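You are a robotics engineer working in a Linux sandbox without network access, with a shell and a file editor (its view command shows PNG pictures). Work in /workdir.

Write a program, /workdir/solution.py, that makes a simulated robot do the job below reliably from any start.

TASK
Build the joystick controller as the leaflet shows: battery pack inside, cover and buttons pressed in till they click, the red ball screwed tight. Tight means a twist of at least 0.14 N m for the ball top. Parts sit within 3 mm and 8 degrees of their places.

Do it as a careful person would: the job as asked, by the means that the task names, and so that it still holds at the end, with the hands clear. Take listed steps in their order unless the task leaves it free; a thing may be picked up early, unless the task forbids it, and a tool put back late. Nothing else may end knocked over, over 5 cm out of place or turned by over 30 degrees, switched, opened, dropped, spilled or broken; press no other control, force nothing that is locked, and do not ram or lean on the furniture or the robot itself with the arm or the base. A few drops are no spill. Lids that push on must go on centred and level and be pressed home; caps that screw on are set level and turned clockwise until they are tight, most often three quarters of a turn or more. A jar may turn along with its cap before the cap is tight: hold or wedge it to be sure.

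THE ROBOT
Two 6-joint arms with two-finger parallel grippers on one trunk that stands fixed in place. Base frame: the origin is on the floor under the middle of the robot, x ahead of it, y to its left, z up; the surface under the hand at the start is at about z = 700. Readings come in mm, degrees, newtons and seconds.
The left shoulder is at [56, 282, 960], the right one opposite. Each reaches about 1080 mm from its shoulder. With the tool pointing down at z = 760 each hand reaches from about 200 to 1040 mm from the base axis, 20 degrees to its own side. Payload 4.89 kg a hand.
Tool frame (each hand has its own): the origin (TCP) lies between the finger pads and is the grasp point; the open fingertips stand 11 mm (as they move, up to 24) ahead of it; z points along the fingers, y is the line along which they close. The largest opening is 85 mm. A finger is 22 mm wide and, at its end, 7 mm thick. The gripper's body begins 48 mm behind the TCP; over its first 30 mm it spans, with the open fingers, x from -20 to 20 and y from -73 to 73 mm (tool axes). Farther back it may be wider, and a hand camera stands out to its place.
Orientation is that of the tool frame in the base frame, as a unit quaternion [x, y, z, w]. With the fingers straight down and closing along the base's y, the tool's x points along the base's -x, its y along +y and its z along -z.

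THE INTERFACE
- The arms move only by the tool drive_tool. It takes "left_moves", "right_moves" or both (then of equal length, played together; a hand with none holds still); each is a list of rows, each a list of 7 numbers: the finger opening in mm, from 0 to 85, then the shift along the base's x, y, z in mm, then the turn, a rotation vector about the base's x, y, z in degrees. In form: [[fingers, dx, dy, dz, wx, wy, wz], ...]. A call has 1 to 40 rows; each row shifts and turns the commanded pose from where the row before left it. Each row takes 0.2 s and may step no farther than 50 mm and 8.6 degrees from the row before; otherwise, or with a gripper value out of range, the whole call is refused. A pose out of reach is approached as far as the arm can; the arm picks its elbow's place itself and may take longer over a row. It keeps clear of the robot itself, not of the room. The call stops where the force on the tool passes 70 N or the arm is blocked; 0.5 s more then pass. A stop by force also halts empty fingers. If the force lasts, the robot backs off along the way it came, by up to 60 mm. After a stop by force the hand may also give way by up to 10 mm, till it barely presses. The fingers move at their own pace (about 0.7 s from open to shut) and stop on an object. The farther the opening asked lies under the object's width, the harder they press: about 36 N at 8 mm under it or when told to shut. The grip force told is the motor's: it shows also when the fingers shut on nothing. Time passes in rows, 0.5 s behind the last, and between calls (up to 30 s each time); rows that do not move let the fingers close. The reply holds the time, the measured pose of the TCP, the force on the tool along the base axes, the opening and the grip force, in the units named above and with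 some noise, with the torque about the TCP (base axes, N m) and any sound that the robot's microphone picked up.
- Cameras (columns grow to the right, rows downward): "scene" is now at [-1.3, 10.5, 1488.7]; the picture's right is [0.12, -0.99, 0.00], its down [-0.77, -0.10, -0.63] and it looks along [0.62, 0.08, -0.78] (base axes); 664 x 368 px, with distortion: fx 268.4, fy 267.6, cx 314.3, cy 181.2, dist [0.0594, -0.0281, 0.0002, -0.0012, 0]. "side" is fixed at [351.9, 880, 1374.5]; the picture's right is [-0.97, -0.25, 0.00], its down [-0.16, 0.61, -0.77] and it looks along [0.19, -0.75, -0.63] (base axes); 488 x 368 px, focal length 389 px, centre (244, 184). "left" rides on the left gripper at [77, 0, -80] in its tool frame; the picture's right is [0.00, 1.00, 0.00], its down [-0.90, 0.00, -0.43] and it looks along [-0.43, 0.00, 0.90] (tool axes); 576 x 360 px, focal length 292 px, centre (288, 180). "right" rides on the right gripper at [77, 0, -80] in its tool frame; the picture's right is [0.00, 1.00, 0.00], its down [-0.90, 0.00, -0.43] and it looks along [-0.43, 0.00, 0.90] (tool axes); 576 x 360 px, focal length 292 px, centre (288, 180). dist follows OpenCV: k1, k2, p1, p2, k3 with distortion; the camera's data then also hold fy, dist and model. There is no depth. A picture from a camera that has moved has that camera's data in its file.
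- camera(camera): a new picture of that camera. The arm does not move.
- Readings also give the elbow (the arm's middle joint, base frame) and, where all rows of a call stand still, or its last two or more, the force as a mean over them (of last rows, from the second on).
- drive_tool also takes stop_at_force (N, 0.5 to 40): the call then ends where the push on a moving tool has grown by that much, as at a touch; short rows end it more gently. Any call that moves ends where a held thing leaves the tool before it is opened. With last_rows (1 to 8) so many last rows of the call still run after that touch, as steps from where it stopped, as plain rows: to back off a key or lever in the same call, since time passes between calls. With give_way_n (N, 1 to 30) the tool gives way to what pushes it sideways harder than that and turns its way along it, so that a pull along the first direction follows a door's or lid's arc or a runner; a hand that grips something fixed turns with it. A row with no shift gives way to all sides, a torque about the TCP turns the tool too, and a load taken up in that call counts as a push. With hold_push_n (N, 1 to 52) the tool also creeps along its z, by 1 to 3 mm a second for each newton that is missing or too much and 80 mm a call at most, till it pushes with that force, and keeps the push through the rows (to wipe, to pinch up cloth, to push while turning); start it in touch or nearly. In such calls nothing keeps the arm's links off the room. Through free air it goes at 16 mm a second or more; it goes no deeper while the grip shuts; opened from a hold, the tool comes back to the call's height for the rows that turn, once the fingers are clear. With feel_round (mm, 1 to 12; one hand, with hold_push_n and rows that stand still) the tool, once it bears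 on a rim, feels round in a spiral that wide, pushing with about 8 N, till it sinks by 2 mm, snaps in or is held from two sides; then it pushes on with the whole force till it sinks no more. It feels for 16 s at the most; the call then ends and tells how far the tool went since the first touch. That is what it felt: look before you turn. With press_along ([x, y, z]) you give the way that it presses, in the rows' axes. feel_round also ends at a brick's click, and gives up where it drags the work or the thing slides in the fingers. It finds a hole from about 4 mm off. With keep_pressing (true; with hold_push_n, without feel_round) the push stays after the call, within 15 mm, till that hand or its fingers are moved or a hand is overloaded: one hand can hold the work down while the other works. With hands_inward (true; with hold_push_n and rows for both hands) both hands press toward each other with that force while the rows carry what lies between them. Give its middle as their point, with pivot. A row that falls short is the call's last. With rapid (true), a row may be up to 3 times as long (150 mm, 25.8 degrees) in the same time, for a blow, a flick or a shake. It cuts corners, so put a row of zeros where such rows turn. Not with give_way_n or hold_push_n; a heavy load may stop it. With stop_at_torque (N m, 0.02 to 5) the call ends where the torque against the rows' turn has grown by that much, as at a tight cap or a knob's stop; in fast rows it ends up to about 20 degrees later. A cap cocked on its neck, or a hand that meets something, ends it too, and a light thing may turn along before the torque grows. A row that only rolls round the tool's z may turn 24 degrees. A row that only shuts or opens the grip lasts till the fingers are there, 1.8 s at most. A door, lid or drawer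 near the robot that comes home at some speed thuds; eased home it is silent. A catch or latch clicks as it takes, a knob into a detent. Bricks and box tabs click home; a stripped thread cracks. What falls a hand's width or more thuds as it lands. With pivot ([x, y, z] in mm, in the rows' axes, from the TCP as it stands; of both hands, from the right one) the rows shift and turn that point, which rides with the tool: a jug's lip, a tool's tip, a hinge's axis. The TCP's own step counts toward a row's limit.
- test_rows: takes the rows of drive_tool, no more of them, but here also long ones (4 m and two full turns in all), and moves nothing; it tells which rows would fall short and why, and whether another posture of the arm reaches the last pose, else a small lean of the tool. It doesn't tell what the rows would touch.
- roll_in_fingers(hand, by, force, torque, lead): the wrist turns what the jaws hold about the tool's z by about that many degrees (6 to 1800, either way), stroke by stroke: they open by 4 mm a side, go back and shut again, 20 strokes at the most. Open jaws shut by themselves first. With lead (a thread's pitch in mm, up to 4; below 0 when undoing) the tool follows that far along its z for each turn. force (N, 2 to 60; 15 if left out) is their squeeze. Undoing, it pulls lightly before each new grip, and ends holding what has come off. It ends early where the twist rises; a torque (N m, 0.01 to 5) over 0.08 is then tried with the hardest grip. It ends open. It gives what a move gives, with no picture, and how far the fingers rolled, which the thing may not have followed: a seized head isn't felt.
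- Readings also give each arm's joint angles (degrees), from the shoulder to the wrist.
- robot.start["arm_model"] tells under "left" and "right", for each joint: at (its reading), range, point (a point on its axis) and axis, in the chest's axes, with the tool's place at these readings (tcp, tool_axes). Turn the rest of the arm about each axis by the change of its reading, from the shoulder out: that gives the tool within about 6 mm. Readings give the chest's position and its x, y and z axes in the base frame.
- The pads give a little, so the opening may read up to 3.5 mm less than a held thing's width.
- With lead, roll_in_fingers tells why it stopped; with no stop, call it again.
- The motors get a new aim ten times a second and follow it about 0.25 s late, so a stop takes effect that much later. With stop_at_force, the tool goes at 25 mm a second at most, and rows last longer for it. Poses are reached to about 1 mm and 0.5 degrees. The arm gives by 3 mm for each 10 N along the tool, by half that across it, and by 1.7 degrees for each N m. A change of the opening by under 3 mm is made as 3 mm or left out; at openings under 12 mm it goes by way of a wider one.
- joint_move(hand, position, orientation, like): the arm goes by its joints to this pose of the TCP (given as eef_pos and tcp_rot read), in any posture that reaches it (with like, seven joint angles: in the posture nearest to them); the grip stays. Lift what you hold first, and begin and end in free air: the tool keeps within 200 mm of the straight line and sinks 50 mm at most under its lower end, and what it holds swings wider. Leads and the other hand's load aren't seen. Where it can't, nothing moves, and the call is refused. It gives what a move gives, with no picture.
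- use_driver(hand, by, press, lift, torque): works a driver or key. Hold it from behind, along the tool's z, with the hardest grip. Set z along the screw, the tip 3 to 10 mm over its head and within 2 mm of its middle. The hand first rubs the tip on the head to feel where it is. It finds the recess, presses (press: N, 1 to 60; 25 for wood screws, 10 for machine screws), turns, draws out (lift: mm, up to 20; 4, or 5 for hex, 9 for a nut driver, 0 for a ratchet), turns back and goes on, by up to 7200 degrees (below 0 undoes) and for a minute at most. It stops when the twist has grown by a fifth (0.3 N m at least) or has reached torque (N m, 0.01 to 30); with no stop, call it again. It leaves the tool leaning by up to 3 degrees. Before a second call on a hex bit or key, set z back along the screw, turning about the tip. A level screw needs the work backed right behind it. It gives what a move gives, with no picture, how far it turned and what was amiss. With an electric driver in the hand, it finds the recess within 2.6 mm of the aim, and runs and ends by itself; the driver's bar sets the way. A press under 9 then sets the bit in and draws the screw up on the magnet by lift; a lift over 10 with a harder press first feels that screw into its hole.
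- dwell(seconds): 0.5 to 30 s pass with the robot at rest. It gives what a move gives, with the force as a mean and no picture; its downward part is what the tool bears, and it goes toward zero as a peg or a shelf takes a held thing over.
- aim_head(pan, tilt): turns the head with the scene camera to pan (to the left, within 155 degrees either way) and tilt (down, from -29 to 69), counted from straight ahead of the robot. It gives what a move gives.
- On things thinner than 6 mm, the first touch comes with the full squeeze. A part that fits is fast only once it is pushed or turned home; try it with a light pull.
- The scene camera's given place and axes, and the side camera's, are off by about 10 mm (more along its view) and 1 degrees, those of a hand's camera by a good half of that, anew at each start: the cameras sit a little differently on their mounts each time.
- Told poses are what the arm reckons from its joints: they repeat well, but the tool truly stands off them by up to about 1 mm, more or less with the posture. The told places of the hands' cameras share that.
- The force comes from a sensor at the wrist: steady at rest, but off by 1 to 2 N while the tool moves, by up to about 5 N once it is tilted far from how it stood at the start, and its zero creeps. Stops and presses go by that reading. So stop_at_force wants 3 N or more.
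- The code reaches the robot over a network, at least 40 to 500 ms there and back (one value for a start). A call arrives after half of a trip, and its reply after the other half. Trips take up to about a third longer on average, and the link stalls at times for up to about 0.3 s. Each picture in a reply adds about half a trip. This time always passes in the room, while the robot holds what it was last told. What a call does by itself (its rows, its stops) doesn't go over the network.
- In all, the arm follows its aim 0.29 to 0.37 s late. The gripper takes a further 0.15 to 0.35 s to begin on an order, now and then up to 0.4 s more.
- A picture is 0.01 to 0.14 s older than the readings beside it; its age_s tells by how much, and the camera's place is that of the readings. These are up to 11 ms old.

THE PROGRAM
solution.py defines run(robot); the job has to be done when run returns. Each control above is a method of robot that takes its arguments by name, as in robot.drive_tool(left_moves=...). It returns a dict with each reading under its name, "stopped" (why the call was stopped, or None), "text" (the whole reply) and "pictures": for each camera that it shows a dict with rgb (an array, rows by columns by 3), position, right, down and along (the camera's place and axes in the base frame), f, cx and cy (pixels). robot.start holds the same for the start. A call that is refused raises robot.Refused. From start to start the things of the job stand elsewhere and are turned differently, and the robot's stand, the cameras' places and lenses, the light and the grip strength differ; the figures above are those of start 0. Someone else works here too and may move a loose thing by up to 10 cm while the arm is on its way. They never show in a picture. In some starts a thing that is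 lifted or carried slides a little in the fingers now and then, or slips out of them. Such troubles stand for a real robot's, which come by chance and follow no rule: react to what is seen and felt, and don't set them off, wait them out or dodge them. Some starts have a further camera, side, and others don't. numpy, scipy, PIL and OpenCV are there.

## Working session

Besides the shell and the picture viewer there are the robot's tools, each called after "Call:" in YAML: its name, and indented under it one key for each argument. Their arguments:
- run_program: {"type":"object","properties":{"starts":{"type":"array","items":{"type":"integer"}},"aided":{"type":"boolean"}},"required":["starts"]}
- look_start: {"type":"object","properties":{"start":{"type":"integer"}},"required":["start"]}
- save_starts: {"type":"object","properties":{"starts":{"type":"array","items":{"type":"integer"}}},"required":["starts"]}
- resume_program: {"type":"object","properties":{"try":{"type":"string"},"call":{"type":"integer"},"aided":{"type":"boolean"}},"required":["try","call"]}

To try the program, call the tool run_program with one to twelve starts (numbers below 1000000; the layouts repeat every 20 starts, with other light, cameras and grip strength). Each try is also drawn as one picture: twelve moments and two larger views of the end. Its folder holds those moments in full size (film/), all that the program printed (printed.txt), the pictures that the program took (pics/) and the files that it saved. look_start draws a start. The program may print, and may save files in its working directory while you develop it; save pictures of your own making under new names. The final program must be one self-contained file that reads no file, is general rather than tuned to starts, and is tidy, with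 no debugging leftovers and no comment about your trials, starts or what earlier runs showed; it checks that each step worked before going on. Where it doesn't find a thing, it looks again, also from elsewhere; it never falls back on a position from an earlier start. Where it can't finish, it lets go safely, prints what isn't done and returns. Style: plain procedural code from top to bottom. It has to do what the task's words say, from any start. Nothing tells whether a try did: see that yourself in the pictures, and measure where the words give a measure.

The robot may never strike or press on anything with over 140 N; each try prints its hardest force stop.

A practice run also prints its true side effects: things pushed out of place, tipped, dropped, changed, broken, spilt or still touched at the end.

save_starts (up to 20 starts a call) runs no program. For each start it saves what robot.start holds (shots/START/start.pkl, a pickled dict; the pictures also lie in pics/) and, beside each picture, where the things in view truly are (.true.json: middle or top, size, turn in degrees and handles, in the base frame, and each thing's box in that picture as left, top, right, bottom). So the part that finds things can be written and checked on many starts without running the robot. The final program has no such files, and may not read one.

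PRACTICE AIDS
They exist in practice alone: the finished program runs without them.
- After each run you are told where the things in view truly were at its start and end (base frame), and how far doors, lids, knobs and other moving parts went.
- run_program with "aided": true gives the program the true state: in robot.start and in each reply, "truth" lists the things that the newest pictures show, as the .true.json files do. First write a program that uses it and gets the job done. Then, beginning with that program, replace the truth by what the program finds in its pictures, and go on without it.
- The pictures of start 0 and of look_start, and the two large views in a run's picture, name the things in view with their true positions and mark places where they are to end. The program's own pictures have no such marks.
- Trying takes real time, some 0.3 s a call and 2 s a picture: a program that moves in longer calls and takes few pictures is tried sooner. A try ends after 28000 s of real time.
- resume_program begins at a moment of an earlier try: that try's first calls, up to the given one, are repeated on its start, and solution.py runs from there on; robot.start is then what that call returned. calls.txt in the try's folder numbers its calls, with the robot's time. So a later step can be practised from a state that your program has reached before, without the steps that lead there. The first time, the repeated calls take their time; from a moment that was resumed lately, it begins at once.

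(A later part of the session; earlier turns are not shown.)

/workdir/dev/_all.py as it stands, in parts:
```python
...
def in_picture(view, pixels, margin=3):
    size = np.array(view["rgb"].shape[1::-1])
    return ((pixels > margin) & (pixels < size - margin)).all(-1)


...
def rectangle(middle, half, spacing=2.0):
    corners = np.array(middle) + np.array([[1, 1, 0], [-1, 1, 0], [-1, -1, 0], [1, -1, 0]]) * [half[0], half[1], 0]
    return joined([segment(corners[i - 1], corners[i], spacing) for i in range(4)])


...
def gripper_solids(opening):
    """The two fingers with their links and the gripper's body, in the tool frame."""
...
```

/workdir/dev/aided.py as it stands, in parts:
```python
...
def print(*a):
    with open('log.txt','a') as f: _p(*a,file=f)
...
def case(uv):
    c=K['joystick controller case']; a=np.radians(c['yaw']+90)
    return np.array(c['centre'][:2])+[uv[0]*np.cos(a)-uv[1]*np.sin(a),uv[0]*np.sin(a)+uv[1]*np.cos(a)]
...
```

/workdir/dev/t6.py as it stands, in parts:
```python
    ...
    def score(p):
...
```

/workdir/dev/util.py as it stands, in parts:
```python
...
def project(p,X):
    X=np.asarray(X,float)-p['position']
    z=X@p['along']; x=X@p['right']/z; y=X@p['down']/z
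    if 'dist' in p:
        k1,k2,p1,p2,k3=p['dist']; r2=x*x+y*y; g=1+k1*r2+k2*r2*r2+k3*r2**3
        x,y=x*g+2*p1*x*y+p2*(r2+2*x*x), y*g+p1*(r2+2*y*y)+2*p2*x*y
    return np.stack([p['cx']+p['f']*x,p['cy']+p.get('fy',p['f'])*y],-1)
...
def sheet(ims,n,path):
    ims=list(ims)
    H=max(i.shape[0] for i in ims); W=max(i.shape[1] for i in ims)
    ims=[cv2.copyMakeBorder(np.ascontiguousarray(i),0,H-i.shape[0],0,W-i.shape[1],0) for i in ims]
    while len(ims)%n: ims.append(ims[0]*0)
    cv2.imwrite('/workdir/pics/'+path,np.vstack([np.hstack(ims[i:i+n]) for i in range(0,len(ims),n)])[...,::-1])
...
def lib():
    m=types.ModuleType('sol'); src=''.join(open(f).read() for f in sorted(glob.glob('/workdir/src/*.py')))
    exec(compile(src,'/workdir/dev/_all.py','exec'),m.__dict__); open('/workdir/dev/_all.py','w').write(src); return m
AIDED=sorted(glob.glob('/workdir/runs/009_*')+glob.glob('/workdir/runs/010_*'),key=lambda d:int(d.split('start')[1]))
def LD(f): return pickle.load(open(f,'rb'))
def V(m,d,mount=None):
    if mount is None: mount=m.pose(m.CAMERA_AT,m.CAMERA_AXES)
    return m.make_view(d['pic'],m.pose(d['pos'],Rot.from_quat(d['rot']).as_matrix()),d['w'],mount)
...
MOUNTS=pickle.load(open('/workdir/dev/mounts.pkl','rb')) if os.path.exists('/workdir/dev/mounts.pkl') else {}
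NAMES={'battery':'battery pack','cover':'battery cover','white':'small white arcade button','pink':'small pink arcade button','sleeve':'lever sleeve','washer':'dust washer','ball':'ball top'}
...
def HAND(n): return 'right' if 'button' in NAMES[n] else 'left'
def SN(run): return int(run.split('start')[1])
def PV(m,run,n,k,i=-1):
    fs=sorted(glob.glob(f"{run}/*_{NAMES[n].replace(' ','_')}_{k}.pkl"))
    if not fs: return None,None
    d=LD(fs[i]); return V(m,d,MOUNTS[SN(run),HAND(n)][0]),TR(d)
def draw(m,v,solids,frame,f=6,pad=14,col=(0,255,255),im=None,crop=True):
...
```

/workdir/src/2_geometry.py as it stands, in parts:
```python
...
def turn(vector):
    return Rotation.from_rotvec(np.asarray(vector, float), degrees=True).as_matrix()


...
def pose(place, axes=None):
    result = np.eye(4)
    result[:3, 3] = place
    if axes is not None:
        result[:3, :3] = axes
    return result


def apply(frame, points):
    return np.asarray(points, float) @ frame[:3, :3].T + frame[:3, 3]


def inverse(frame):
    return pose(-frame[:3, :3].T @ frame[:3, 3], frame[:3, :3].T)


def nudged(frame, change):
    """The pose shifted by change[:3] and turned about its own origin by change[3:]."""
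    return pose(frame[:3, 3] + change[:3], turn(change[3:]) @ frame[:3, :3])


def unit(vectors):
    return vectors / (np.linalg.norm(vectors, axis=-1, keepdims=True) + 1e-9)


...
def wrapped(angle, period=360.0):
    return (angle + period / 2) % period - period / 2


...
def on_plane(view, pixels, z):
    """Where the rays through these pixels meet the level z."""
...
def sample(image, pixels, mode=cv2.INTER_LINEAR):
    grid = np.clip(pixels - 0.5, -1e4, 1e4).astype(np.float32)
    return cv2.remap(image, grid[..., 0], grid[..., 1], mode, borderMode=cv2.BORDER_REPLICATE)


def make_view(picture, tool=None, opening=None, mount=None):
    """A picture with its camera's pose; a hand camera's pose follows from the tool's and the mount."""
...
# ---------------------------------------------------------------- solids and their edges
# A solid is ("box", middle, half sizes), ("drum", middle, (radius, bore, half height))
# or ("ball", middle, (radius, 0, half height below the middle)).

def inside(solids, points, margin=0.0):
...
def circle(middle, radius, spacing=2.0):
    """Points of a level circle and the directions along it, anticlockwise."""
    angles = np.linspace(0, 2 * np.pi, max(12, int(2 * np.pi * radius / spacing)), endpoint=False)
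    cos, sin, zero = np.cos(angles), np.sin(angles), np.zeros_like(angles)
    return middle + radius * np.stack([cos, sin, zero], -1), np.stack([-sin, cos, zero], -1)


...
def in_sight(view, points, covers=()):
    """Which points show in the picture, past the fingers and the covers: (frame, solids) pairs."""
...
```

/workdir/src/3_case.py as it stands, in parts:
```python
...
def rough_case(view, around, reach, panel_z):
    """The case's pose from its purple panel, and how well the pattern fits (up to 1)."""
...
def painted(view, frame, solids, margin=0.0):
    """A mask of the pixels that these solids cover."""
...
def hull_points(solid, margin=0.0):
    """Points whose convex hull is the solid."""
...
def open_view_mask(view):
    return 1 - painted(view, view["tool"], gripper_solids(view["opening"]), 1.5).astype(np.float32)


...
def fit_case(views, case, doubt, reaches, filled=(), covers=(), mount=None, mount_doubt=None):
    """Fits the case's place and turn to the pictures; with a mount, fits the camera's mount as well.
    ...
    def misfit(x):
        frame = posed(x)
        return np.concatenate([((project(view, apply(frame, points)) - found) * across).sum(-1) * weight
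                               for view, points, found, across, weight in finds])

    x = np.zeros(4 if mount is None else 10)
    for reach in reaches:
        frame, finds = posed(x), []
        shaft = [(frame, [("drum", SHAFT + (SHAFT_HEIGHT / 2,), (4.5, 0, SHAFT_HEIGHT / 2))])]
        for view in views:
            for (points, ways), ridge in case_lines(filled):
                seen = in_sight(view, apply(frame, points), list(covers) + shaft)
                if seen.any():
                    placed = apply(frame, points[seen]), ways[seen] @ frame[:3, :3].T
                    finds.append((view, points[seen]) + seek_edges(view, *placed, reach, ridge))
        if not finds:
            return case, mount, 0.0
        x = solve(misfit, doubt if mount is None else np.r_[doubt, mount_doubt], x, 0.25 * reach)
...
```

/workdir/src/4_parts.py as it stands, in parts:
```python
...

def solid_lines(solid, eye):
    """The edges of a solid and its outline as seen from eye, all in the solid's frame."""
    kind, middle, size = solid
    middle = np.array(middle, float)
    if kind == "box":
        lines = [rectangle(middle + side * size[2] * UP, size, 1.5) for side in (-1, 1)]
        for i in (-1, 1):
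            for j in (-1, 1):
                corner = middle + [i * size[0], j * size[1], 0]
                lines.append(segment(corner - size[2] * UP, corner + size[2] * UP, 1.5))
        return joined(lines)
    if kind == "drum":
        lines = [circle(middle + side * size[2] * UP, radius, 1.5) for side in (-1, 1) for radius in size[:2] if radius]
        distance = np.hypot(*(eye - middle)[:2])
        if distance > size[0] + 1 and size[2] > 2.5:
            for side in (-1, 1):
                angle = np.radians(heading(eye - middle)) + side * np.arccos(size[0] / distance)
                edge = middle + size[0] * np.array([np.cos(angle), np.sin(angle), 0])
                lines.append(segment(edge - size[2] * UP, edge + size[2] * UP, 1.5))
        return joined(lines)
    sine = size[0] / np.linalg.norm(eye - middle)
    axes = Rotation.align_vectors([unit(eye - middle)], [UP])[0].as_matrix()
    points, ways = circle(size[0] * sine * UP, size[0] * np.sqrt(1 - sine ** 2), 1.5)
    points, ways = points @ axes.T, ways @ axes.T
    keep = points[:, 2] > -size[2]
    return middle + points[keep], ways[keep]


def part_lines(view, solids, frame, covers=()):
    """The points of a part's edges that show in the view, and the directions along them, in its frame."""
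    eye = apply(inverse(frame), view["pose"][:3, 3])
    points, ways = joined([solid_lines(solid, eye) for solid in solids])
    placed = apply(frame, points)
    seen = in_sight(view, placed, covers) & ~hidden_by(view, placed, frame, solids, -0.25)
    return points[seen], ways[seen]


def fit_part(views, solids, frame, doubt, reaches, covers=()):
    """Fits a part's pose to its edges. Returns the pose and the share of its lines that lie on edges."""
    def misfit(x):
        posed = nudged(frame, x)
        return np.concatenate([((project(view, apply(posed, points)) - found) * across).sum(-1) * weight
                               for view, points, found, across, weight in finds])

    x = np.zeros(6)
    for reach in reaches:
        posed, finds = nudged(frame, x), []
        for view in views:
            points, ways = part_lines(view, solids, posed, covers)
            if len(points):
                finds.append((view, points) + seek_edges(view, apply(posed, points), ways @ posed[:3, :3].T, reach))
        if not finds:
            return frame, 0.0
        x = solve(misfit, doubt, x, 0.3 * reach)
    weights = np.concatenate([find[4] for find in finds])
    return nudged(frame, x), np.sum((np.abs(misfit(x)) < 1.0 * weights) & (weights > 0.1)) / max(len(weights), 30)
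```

```bash
cd /workdir; cat > src/1_model.py <<'E'
"""Builds the joystick controller of the leaflet. Lengths are in mm, angles in degrees, forces in N."""
import cv2
import numpy as np
from scipy.optimize import least_squares
from scipy.spatial.transform import Rotation

UP = np.array([0.0, 0.0, 1.0])
TOOL_DOWN = np.diag([-1.0, 1.0, -1.0])
CAMERA_AT = np.array([77.0, 0.0, -80.0])
CAMERA_AXES = np.array([[0.0, -0.903, -0.4297], [1.0, 0.0, 0.0], [0.0, -0.4297, 0.903]])
PAD_HALF_WIDTH = 11.0
SIDE = {"left": 1.0, "right": -1.0}

TABLE_Z = 700.0
TABLE_TINT = np.array([0.39, 0.0, -0.42])
TRAY_FLOOR = 5.0
RAIL_TOP = 13.0

# The case's frame lies in the middle of its panel: x away from the player, y to the left.
CASE_HEIGHT = 53.0
CASE_HALF = (95.0, 135.0)
WELL = (68.0, 70.0)
WELL_HALF = (15.8, 29.8)
SHAFT = (-25.0, 78.0)
SHAFT_HEIGHT = 43.0
DIAL_RADIUS = 45.35
HOLES = {
    "white": (68.0, -45.0, 11.85), "pink": (68.0, -95.0, 11.85),
    "red": (2.0, -12.0, 14.75), "yellow": (12.0, -56.0, 14.75), "green": (2.0, -100.0, 14.75),
    "blue": (-52.0, -12.0, 14.75), "orange": (-42.0, -56.0, 14.75), "teal": (-52.0, -100.0, 14.75),
}

# A solid is ("box", middle, half sizes), ("drum", middle, (radius, bore, half height))
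# or ("ball", middle, (radius, 0, height of the middle over its flat foot)).
CASE_SOLIDS = [("box", (0, 0, -CASE_HEIGHT / 2), CASE_HALF + (CASE_HEIGHT / 2,)),
               ("drum", SHAFT + (SHAFT_HEIGHT / 2,), (4.5, 0, SHAFT_HEIGHT / 2))]

# A part's frame lies in the middle of its foot, z up; the fingers close along its y.
#   solids: its shape                  width: what the fingers span
#   rests: its turns about y at rest   period: the turn about z after which it looks the same (0: any)
#   grasp: the height gripped          tips: the height of the fingertips in an upright grip
#   seat: its foot's place in the case's frame
#   entry: its foot's height where it meets the case, and sink: how far it is led in from there
#   colour: the ranges of its hue, its saturation and its brightness against the table
BIG_BUTTON = dict(hand="right", width=34.0, rests=(0, 83, 180), period=0, grasp=21.0, tips=14.0, entry=0.0, sink=9.0,
                  solids=[("drum", (0, 0, 10.7), (14.0, 0, 10.7)), ("drum", (0, 0, 23.5), (16.8, 0, 2.1)),
                          ("drum", (0, 0, 28.1), (11.9, 0, 2.5))])
SMALL_BUTTON = dict(BIG_BUTTON, width=28.0,
                    solids=[("drum", (0, 0, 10.7), (10.9, 0, 10.7)), ("drum", (0, 0, 23.5), (13.8, 0, 2.1)),
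                            ("drum", (0, 0, 28.1), (9.1, 0, 2.5))])
PARTS = {
    "battery": dict(hand="left", width=58.0, rests=(0, 90), period=180, grasp=12.0, tips=9.0, entry=0.0, sink=7.0,
                    seat=WELL + (-30.0,), colour=((-150, -110), (0.6, 9), (-0.7, 9)),
                    solids=[("box", (0, 0, 12.0), (14.7, 28.5, 11.7))]),
    "cover": dict(hand="left", width=40.0, rests=(0, 143, 180), period=180, grasp=12.0, tips=7.5, entry=0.0, sink=3.0,
                  seat=WELL + (-4.0,), colour=((-180, 180), (0, 0.2), (-0.45, 0.2)),
                  solids=[("box", (0, 0, 2.0), (15.0, 29.0, 2.0)), ("box", (0, 0, 5.0), (20.8, 34.9, 1.0)),
                          ("box", (0, 0, 11.5), (5.1, 19.6, 5.5))]),
    "white": dict(SMALL_BUTTON, colour=((-180, 180), (0, 0.16), (0.3, 9))),
    "pink": dict(SMALL_BUTTON, colour=((2, 32), (0.4, 0.8), (0.35, 9))),
    "red": dict(BIG_BUTTON, colour=((-22, 10), (0.95, 9), (-0.6, 9))),
    "yellow": dict(BIG_BUTTON, colour=((-98, -75), (0.8, 9), (0.1, 9))),
    "green": dict(BIG_BUTTON, colour=((-155, -115), (0.6, 9), (-0.7, 9))),
    "blue": dict(BIG_BUTTON, colour=((105, 155), (0.45, 9), (-0.5, 9))),
    "orange": dict(BIG_BUTTON, colour=((-75, -40), (1.0, 9), (0.3, 9))),
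    "teal": dict(BIG_BUTTON, colour=((170, 205), (0.6, 9), (-0.7, 9))),
    "sleeve": dict(hand="left", width=14.0, rests=(0, 90), period=0, grasp=22.0, tips=13.0, entry=SHAFT_HEIGHT, sink=39.0,
                   seat=SHAFT + (0.0,), colour=((-180, 180), (0, 0.25), (0.1, 9)),
                   solids=[("drum", (0, 0, 16.45), (7.0, 4.7, 16.45))]),
    "washer": dict(hand="left", width=40.0, rests=(0,), period=0, grasp=1.2, tips=-5.5, entry=SHAFT_HEIGHT, sink=33.0,
                   seat=SHAFT + (0.0,), colour=((-180, 180), (0, 0.24), (-1.15, -0.45)),
                   solids=[("drum", (0, 0, 1.25), (20.0, 7.6, 1.25))]),
    "ball": dict(hand="left", width=35.0, rests=(0,), period=0, grasp=14.5, tips=4.0, entry=SHAFT_HEIGHT, sink=8.0,
                 seat=SHAFT + (33.0,), colour=((-22, 10), (1.1, 9), (-0.7, 9)),
                 solids=[("ball", (0, 0, 14.5), (17.1, 0, 14.5))]),
}
for button, hole in HOLES.items():
    PARTS[button]["seat"] = hole[:2] + (-22.0,)
E
python3 - <<'E'
p='/workdir/src/2_geometry.py'; s=open(p).read()
s=s.replace('''# A solid is ("box", middle, half sizes), ("drum", middle, (radius, bore, half height))
# or ("ball", middle, (radius, 0, half height below the middle)).
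''','')
open(p,'w').write(s)
p='/workdir/src/3_case.py'; s=open(p).read()
s=s.replace('''        shaft = [(frame, [("drum", SHAFT + (SHAFT_HEIGHT / 2,), (4.5, 0, SHAFT_HEIGHT / 2))])]
''','''        shaft = [(frame, CASE_SOLIDS[1:])]
''')
s+='''

def table_colour(views, case):
    """The logarithm of the colour that a camera gives the table in front of the case."""
    x, y = np.meshgrid(np.arange(-160.0, -110.0, 4.0), np.arange(-130.0, 130.0, 4.0))
    points = apply(case, np.stack([x.ravel(), y.ravel(), np.full(x.size, -CASE_HEIGHT)], -1))
    colours = []
    for view in views:
        pixels = project(view, points)
        colours.append(sample(view["rgb"], pixels[None])[0][in_sight(view, points)])
    return np.log(np.median(np.vstack(colours), axis=0) + 4)
'''
open(p,'w').write(s)
E
cat >> src/4_parts.py <<'E'


def shades(rgb, table):
    """Hue, saturation and brightness of colours, balanced on the table's."""
    logs = np.log(np.maximum(rgb, 0) + 4)
    balanced = logs - table + TABLE_TINT
    red, blue = balanced[..., 0] - balanced[..., 1], balanced[..., 2] - balanced[..., 1]
    return np.degrees(np.arctan2(blue, red)), np.hypot(red, blue), logs.max(-1) - table[0]


def likeness(name, hue, saturation, brightness, hue_ramp=12.0):
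    """From 0 to 1: how well these shades suit the part."""
    hues, saturations, brightnesses = PARTS[name]["colour"]
    misses = (np.abs(wrapped(hue - np.mean(hues))) - np.ptp(hues) / 2) / hue_ramp, \
        np.maximum((saturations[0] - saturation) / (0.08 + 0.4 * saturations[0]), (saturation - saturations[1]) / 0.15), \
        np.maximum(brightnesses[0] - brightness, brightness - brightnesses[1]) / 0.5
    return np.prod([np.clip(1 - miss, 0, 1) for miss in misses], axis=0).astype(np.float32)


def hull(name):
    return np.vstack([hull_points(solid) for solid in PARTS[name]["solids"]])


def middle_of(name, frame):
    return apply(frame, hull(name)[:, 2].max() / 2 * UP)


def lowest(name, frame):
    return apply(frame, hull(name))[:, 2].min()


def resting(name, place, floor, rest=0.0, yaw=0.0):
    """The pose of a part that rests on the level floor with its middle over place."""
    frame = pose((0, 0, 0), turn([0, 0, yaw]) @ turn([0, rest, 0]))
    foot = np.r_[np.asarray(place[:2]) - middle_of(name, frame)[:2], floor - max(rest > 0, 0) * lowest(name, frame)]
    return pose(foot, frame[:3, :3])


def over_case(case, point, margin=0.0):
    return bool((np.abs(apply(inverse(case), point)[:2]) < np.add(CASE_HALF, margin)).all())


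def colour_match(view, name, frame, covers=()):
    """How well the part's colour fills its outline at this pose, from 0 to 1."""
    solids = PARTS[name]["solids"]
    mask = painted(view, frame, solids, -0.5) & (open_view_mask(view) > 0)
    for cover in covers:
        mask &= ~painted(view, *cover)
    if mask.sum() < 0.35 * max(painted(view, frame, solids).sum(), 60):
        return 0.0
    colours = view["rgb"][mask]
    suits = likeness(name, *shades(colours, view["table"]))
    best = colours[suits >= np.percentile(suits, 85 if name == "sleeve" else 50)]
    return float(likeness(name, *shades(np.median(best, axis=0), view["table"]), hue_ramp=1.0))


def best_shift(view, name, frame, suits, reach):
    """The part's pose, slid along its floor to where edges and colour suit it best, and a score."""
    solids = PARTS[name]["solids"]
    points, ways = part_lines(view, solids, frame)
    if len(points) < 20:
        return frame, 0.0
    points, ways = apply(frame, points[::2]), ways[::2] @ frame[:3, :3].T
    pixels = project(view, points)
    along = unit(project(view, points + 0.2 * ways) - pixels)
    steps = np.arange(-reach, reach + 1.0, 1.5)
    shifts = np.stack(np.meshgrid(steps, steps), -1).reshape(-1, 1, 2)
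    across = np.stack([-along[:, 1], along[:, 0]], -1) * 1.2
    contrast = sample(view["rgb"], pixels + shifts + across) - sample(view["rgb"], pixels + shifts - across)
    edges = np.clip(np.linalg.norm(contrast, axis=-1) / 30, 0, 1).mean(1)
    inner = np.argwhere(painted(view, frame, solids))[::7, ::-1] + 0.5
    if len(inner) == 0:
        return frame, 0.0
    fill = sample(suits, inner + shifts).mean(1)
    scores = edges * (0.25 + fill / (suits.max() + 0.01))
    middle = middle_of(name, frame)
    moved = on_plane(view, project(view, middle) + shifts[scores.argmax(), 0], middle[2])
    return nudged(frame, np.r_[moved - middle, 0, 0, 0]), scores.max()


def colour_seeds(view, name, suits, floor):
    """The pixels around which patches of the part's colour and size stand out, strongest first."""
    height = view["pose"][2, 3] - floor
    size = np.ptp(hull(name), axis=0) * view["f"][0] / max(height, 80.0)
    kernel = np.ones((int(1.3 * size.max()) | 1,) * 2, np.uint8)
    patches = cv2.morphologyEx(cv2.GaussianBlur(suits, (0, 0), 1.0), cv2.MORPH_TOPHAT, kernel)
    response = cv2.GaussianBlur(patches, (0, 0), size[:2].mean() / 4)
    peaks = (response >= cv2.dilate(response, np.ones((int(0.7 * size[:2].min()) | 1,) * 2))) & (response > 0.02)
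    return (np.argwhere(peaks)[np.argsort(-response[peaks])][:, ::-1] + 0.5)[:6], size


def spot(view, name, case, taken=(), fallen=False):
    """The likely poses of a part in one picture, best first, as (quality, pose) pairs.

    taken lists places that belong to other parts; with fallen, it may lie on its side as well."""
    part, panel = PARTS[name], case[2, 3]
    suits = likeness(name, *shades(view["rgb"], view["table"])) * open_view_mask(view)
    seeds, size = colour_seeds(view, name, suits, panel - CASE_HEIGHT + 20)
    half_height = hull(name)[:, 2].max() / 2
    results = []
    for seed in seeds:
        on_case = over_case(case, on_plane(view, seed, panel + half_height), -5.0)
        floor = panel if on_case else panel - CASE_HEIGHT + TRAY_FLOOR
        place = on_plane(view, seed, floor + half_height)
        if np.linalg.norm(place - view["pose"][:3, 3]) > 520:
            continue
        near = np.zeros_like(suits)
        cv2.circle(near, tuple(int(c) for c in seed), int(size.max()), 1.0, -1)
        for rest in part["rests"] if fallen else (0,):
            period = part["period"] if rest % 180 == 0 else 180 if rest == 90 else 360
            guesses = [best_shift(view, name, resting(name, place, floor, rest, yaw), suits * near, 0.45 * size.max())
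                       for yaw in np.arange(0, max(period, 1), 10)]
            frame = max(guesses, key=lambda guess: guess[1])[0]
            frame, share = fit_part([view], part["solids"], frame, (5, 5, 2.5, 0.01, 0.01, 5 if period else 0.01), (4, 3, 2))
            if share > 0.4 and all(np.linalg.norm((middle_of(name, frame) - other)[:2]) > 12 for other in taken):
                match = colour_match(view, name, frame)
                if match > 0.05:
                    results.append((share * (0.8 + 0.2 * match), frame))
    return sorted(results, key=lambda result: -result[0])
E
cat > dev/cal1.py <<'E'
import sys; sys.path.insert(0,'dev')
from util import *
m=lib(); out={}
for run in AIDED+['/workdir/runs/011_start0']:
    d=LD(glob.glob(run+'/001_scene.pkl')[0]); s=int(run.split('start')[1])
    c0,sc=m.rough_case(m.make_view(d['pic']),[650,0],330,753)
    for h in ('left','right'):
        D=[LD(f'{run}/cal_{h}{i}.pkl') for i in range(5)]
        mount=m.pose(m.CAMERA_AT,m.CAMERA_AXES); vs=[V(m,d) for d in D]
        c,sc=m.rough_case(vs[0],c0[:2,3],60,753)
        c,m1,sh1=m.fit_case(vs[:1],c,[10,10,10,3],(12,8,5,3,2))
        dz=753-c[2,3]; c=m.nudged(c,[0,0,dz,0,0,0]); mount=m.nudged(mount,[0,0,-dz,0,0,0])
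        c,mount,sh=m.fit_case(vs,c,[10,10,5,3],(14,10,7,5,3,2,1.5),mount=mount,mount_doubt=[8,8,10,1,1,1])
        out[s,h]=(mount,c,m.table_colour(vs,c))
pickle.dump(out,open('dev/mounts.pkl','wb'))
E
python3 dev/cal1.py
sed -i "s/d=LD(fs\[i\]); return V(m,d,MOUNTS\[SN(run),HAND(n)\]\[0\]),TR(d)/d=LD(fs[i]); v=V(m,d,MOUNTS[SN(run),HAND(n)][0]); v['table']=MOUNTS[SN(run),HAND(n)][2]; return v,TR(d)/" dev/util.py
cat > dev/t9.py <<'E'
import sys; sys.path.insert(0,'dev')
from util import *
m=lib(); fallen=len(sys.argv)>2
for n in list(NAMES)[int(sys.argv[1])::2]:
    good=[];bad=[];T0=time.time();N=0
    for run in AIDED:
        s=SN(run); case=MOUNTS[s,HAND(n)][1]
        v,T=PV(m,run,n,'far')
        if v is None: continue
        t=T[NAMES[n]]; N+=1
        R=m.spot(v,n,case,fallen=fallen)
        ok=[(q,f) for q,f in R if np.linalg.norm(m.middle_of(n,f)[:2]-t['centre'][:2])<4 and (f[2,2]>.9)==(t['tilt']<20)]
        no=[(q,f) for q,f in R if not any(f is g for _,g in ok)]
        good.append(ok[0][0] if ok else 0); bad.append(no[0][0] if no else 0)
        if not ok or (no and no[0][0]>ok[0][0]-.08): print('   ',n,s,t['centre'],t['tilt'],[(round(q,2),m.middle_of(n,f).round(),round(f[2,2],1)) for q,f in R[:3]])
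    print(n,'good',np.round(np.sort(good)[[0,1,len(good)//2]],2),'bad',np.round(np.sort(bad)[-3:],2),'t',round((time.time()-T0)/N,2))
E
export OMP_NUM_THREADS=1 OPENBLAS_NUM_THREADS=1; (python3 dev/t9.py 0 > /tmp/a.txt &  python3 dev/t9.py 1 > /tmp/b.txt; wait); cat /tmp/a.txt /tmp/b.txt
```

```text
    battery 9 [695.0, 276.0, 720.0] 90 [(np.float64(0.54), array([696., 276., 720.]), np.float64(1.0)), (np.float64(0.53), array([704., 276., 711.]), np.float64(1.0))]
battery good [0.   0.91 0.99] bad [0.   0.   0.54] t 1.07
white good [0.6  0.67 0.77] bad [0.49 0.54 0.57] t 0.12
    sleeve 3 [457.0, 305.0, 716.0] 0 [(np.float64(0.68), array([581., 605., 722.]), np.float64(1.0)), (np.float64(0.64), array([615., 606., 722.]), np.float64(1.0)), (np.float64(0.64), array([615., 605., 722.]), np.float64(1.0))]
sleeve good [0.   0.81 0.95] bad [0.66 0.66 0.68] t 0.08
ball good [0.87 0.87 1.  ] bad [0 0 0] t 0.05
yellow good [0.71 0.71 0.76] bad [0 0 0] t 0.06
blue good [0.69 0.73 0.77] bad [0 0 0] t 0.05
teal good [0.7  0.7  0.75] bad [0 0 0] t 0.05
    cover 1 [770.0, 275.0, 714.0] 0 [(np.float64(0.94), array([1062.,  257.,  714.]), np.float64(1.0)), (np.float64(0.78), array([770., 275., 713.]), np.float64(1.0)), (np.float64(0.41), array([647., 115., 761.]), np.float64(1.0))]
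    cover 3 [670.0, 175.0, 714.0] 0 [(np.float64(0.83), array([ 774., -140.,  714.]), np.float64(1.0)), (np.float64(0.78), array([671., 174., 714.]), np.float64(1.0)), (np.float64(0.66), array([546.,  -5., 762.]), np.float64(1.0))]
    cover 4 [770.0, 325.0, 714.0] 0 [(np.float64(0.77), array([770., 324., 713.]), np.float64(1.0)), (np.float64(0.77), array([859.,   3., 711.]), np.float64(1.0)), (np.float64(0.63), array([644., 145., 761.]), np.float64(1.0))]
    cover 6 [820.0, 325.0, 714.0] 0 [(np.float64(0.79), array([821., 325., 711.]), np.float64(1.0)), (np.float64(0.76), array([926.,  25., 713.]), np.float64(1.0)), (np.float64(0.58), array([696., 163., 761.]), np.float64(1.0))]
    cover 9 [753.0, 307.0, 715.0] 5 [(np.float64(0.68), array([754., 307., 713.]), np.float64(1.0)), (np.float64(0.61), array([1013.,  322.,  713.]), np.float64(1.0)), (np.float64(0.56), array([810., 178., 716.]), np.float64(1.0))]
    cover 10 [822.0, 305.0, 714.0] 0 [(np.float64(0.83), array([921.,  -2., 713.]), np.float64(1.0)), (np.float64(0.79), array([820., 305., 715.]), np.float64(1.0)), (np.float64(0.44), array([714., 141., 760.]), np.float64(1.0))]
    cover 11 [720.0, 325.0, 714.0] 0 [(np.float64(0.77), array([721., 325., 712.]), np.float64(1.0)), (np.float64(0.73), array([835.,  15., 713.]), np.float64(1.0)), (np.float64(0.59), array([711., 119., 761.]), np.float64(1.0))]
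cover good [0.68 0.73 0.78] bad [0.83 0.83 0.94] t 4.09
    pink 11 [742.0, -214.0, 718.0] 82 [(np.float64(0.43), array([ 741., -214.,  722.]), np.float64(1.0))]
pink good [0.   0.7  0.75] bad [0.   0.38 0.43] t 0.07
washer good [0.91 0.91 0.96] bad [0.58 0.61 0.66] t 0.08
red good [0.72 0.76 0.79] bad [0 0 0] t 0.05
green good [0.72 0.72 0.8 ] bad [0 0 0] t 0.05
orange good [0.62 0.68 0.73] bad [0.   0.   0.38] t 0.14
```

```bash
cd /workdir; python3 - <<'E'
p='/workdir/src/4_parts.py'; s=open(p).read()
a=s.index('def colour_match'); b=s.index('def best_shift')
s=s[:a]+'''def colour_match(view, name, frame, covers=()):
    """From 0 to 1: how well the part's colour fills its outline at this pose and ends there."""
    solids = PARTS[name]["solids"]
    free = open_view_mask(view) > 0
    for cover in covers:
        free &= ~painted(view, *cover)
    whole = painted(view, frame, solids, -0.5)
    inner, outer = whole & free, painted(view, frame, solids, 6.0) & ~painted(view, frame, solids, 1.5) & free
    shown = in_picture(view, project(view, apply(frame, hull(name)))).mean()
    if shown * inner.sum() < 0.55 * max(whole.sum(), 60) or not outer.any():
        return 0.0
    suits = likeness(name, *shades(view["rgb"][inner], view["table"]))
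    best = view["rgb"][inner][suits >= np.percentile(suits, 85 if name == "sleeve" else 55)]
    match = float(likeness(name, *shades(np.median(best, axis=0), view["table"]), hue_ramp=1.0))
    spill = likeness(name, *shades(view["rgb"][outer], view["table"])).mean()
    return max(match - spill, 0.0) / max(match, 0.3)


'''+s[b:]
s=s.replace('''    weights = np.concatenate([find[4] for find in finds])
    return nudged(frame, x), np.sum((np.abs(misfit(x)) < 1.0 * weights) & (weights > 0.1)) / max(len(weights), 30)''','''    weights = np.concatenate([find[4] for find in finds])
    return nudged(frame, x), np.sum(weights * (np.abs(misfit(x)) < weights)) / max(len(weights), 30)''')
s=s.replace('''    points, ways = part_lines(view, solids, frame)
    if len(points) < 20:
        return frame, 0.0
    points, ways = apply(frame, points[::2]), ways[::2] @ frame[:3, :3].T
''','''    points, ways = part_lines(view, solids, frame, spacing=4.0 if name != "sleeve" else 2.0)
    if len(points) < 10:
        return frame, 0.0
    points, ways = apply(frame, points), ways @ frame[:3, :3].T
''')
s=s.replace('def part_lines(view, solids, frame, covers=()):','def part_lines(view, solids, frame, covers=(), spacing=1.5):').replace('[solid_lines(solid, eye) for solid in solids]','[solid_lines(solid, eye, spacing) for solid in solids]')
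a=s.index('def solid_lines'); b=s.index('def part_lines')
s=s[:a]+s[a:b].replace(', 1.5)',', spacing)').replace('solid, eye)','solid, eye, spacing)')+s[b:]
s=s.replace('''    inner = np.argwhere(painted(view, frame, solids))[::7, ::-1] + 0.5
    if len(inner) == 0:
        return frame, 0.0
''','''    inner = pixels.mean(0) + np.vstack([(pixels - pixels.mean(0)) * share for share in (0.45, 0.85)])
''')
s=s.replace('steps = np.arange(-reach, reach + 1.0, 1.5)','steps = np.linspace(-reach, reach, 17)')
s=s.replace("np.arange(0, max(period, 1), 10)]","np.arange(0, max(period, 1), 15)]")
s=s.replace('''(4, 3, 2))
            if share > 0.4 and''','''(5, 4, 3, 2))
            if share > 0.3 and''').replace("5 if period else 0.01","8 if period else 0.01")
s=s.replace("if match > 0.05:","if match > 0.2:").replace("share * (0.8 + 0.2 * match)","share * (0.6 + 0.4 * match)")
open(p,'w').write(s)
p='/workdir/src/3_case.py'; s=open(p).read()
s=s.replace('''    return 1 - painted(view, view["tool"], gripper_solids(view["opening"]), 1.5).astype(np.float32)''','''    """1 where a hand camera sees past its own fingers, else 0."""
    if "open" not in view:
        view["open"] = 1 - painted(view, view["tool"], gripper_solids(view["opening"]), 1.5).astype(np.float32)
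    return view["open"]''')
open(p,'w').write(s)
E
export OMP_NUM_THREADS=1 OPENBLAS_NUM_THREADS=1; sed -i 's/(round(q,2),m.middle_of(n,f).round(),round(f\[2,2\],1))/"%.2f %s %.1f"%(q,m.middle_of(n,f).round(),f[2,2])/' dev/t9.py;  (python3 dev/t9.py 0 f > /tmp/a.txt &  python3 dev/t9.py 1 f > /tmp/b.txt; wait); cat /tmp/a.txt /tmp/b.txt
cat > dev/t1.py <<'E'
import sys; sys.path.insert(0,'dev')
from util import *
m=lib()
sheet([PV(m,AIDED[s-1],n,'far')[0]['rgb'].astype(np.uint8) for s,n in ((3,'sleeve'),(9,'battery'),(11,'pink'),(1,'cover'),(12,'orange'),(12,'white'))],3,'c.png')
E
python3 dev/t1.py
```

```text
battery good [0.71 0.91 0.99] bad [0.63 0.63 0.65] t 0.27
white good [0.54 0.67 0.74] bad [0.5  0.53 0.57] t 0.67
    sleeve 3 [457.0, 305.0, 716.0] 0 ['0.51 [573. 601. 713.] -0.0', '0.43 [583. 602. 712.] -0.0', '0.43 [583. 602. 712.] -0.0']
sleeve good [0.   0.81 0.94] bad [0.51 0.51 0.52] t 0.31
ball good [0.87 0.89 1.  ] bad [0 0 0] t 0.04
yellow good [0.67 0.7  0.76] bad [0.55 0.56 0.56] t 0.3
blue good [0.68 0.71 0.76] bad [0.52 0.53 0.54] t 0.17
teal good [0.69 0.7  0.75] bad [0.51 0.53 0.55] t 0.17
    cover 4 [770.0, 325.0, 714.0] 0 ['0.74 [770. 324. 713.] 1.0', '0.66 [765. 327. 723.] -1.0', '0.34 [772. 327. 717.] -0.8']
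    cover 9 [753.0, 307.0, 715.0] 5 ['0.66 [754. 307. 713.] 1.0', '0.60 [754. 307. 709.] -1.0', '0.52 [755. 306. 711.] -0.8']
cover good [0.66 0.71 0.75] bad [0.66 0.67 0.69] t 2.0
pink good [0.7  0.7  0.75] bad [0.51 0.52 0.53] t 0.34
washer good [0.8  0.88 0.92] bad [0.   0.   0.29] t 0.07
red good [0.71 0.75 0.78] bad [0.51 0.55 0.56] t 0.18
green good [0.71 0.72 0.8 ] bad [0.54 0.54 0.59] t 0.18
orange good [0.65 0.65 0.74] bad [0.53 0.57 0.58] t 0.81
```

View /workdir/pics/c.png

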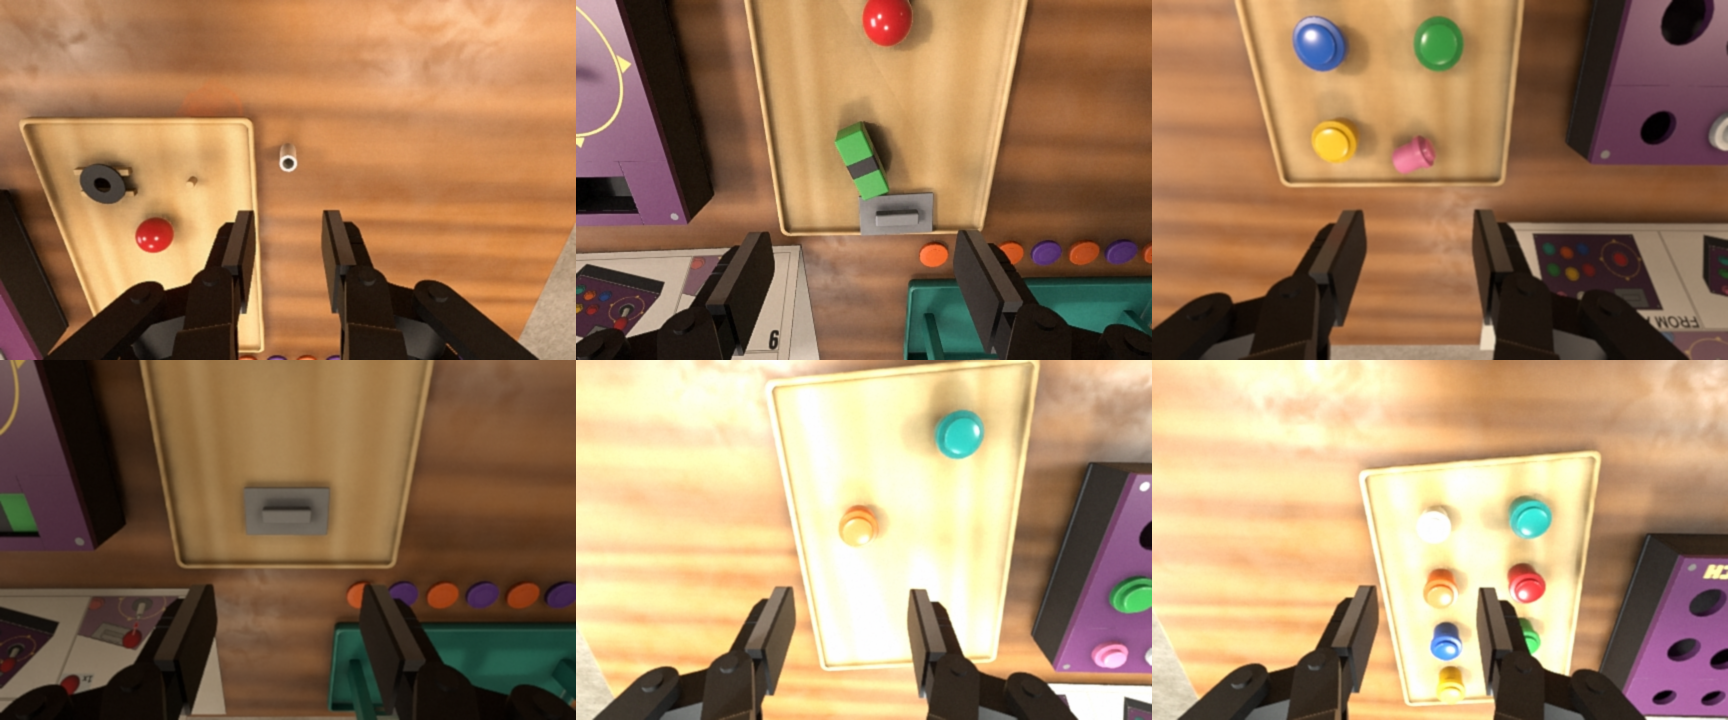

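```bash
cd /workdir; python3 - <<'E'
p='/workdir/src/4_parts.py'; s=open(p).read()
a=s.index('def colour_seeds'); b=s.index('def spot')
s=s[:a]+'''def colour_seeds(view, name, suits, floor):
    """The pixels around which patches of the part's colour and size stand out, and its size in pixels."""
    size = np.ptp(hull(name), axis=0) * view["f"][0] / max(view["pose"][2, 3] - floor, 80.0)
    kernel = np.ones((int(1.4 * np.median(size)) | 1,) * 2, np.uint8)
    smooth = cv2.GaussianBlur(suits, (0, 0), 0.8)
    ground = cv2.morphologyEx(smooth, cv2.MORPH_OPEN, kernel)
    around = cv2.blur(suits, (3 * len(kernel),) * 2)
    response = cv2.GaussianBlur(smooth - ground, (0, 0), size[:2].mean() / 4) / (1 + 8 * around)
    peaks = (response >= cv2.dilate(response, np.ones((int(0.7 * np.median(size)) | 1,) * 2))) & (response > 0.01)
    return (np.argwhere(peaks)[np.argsort(-response[peaks])][:, ::-1] + 0.5)[:6], size


'''+s[b:]
open(p,'w').write(s)
E
cat > dev/t9.py <<'E'
import sys; sys.path.insert(0,'dev')
from util import *
m=lib()
for n in list(NAMES):
    ranks=[]
    for run in AIDED:
      for k in ('far','near'):
        s=SN(run); case=MOUNTS[s,HAND(n)][1]
        v,T=PV(m,run,n,k)
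        if v is None: continue
        t=T[NAMES[n]]
        suits=m.likeness(n,*m.shades(v['rgb'],v['table']))*m.open_view_mask(v)
        seeds,size=m.colour_seeds(v,n,suits,720)
        d=np.linalg.norm(seeds-m.project(v,t['centre']),axis=1)<0.55*size.max()
        ranks.append(str(d.argmax()) if d.any() else 'X')
    print(n,''.join(ranks))
E
python3 dev/t9.py
```

```text
battery 0000000000000000000000000000
cover 0000000000000000000000000000
white 0000000000000000000000X00000
pink 0000000000000000000000000000
sleeve 0000010000000000000100100002
washer 0000000000000000000000000000
ball 0000000000000000000000000000
red 0000000000000000000000000000
yellow 0000000000000000000000000000
green 0000000000000000000000000000
blue 0000000000000000000000000000
orange 0000000000000000000000000000
teal 0000000000000000000000000000
```

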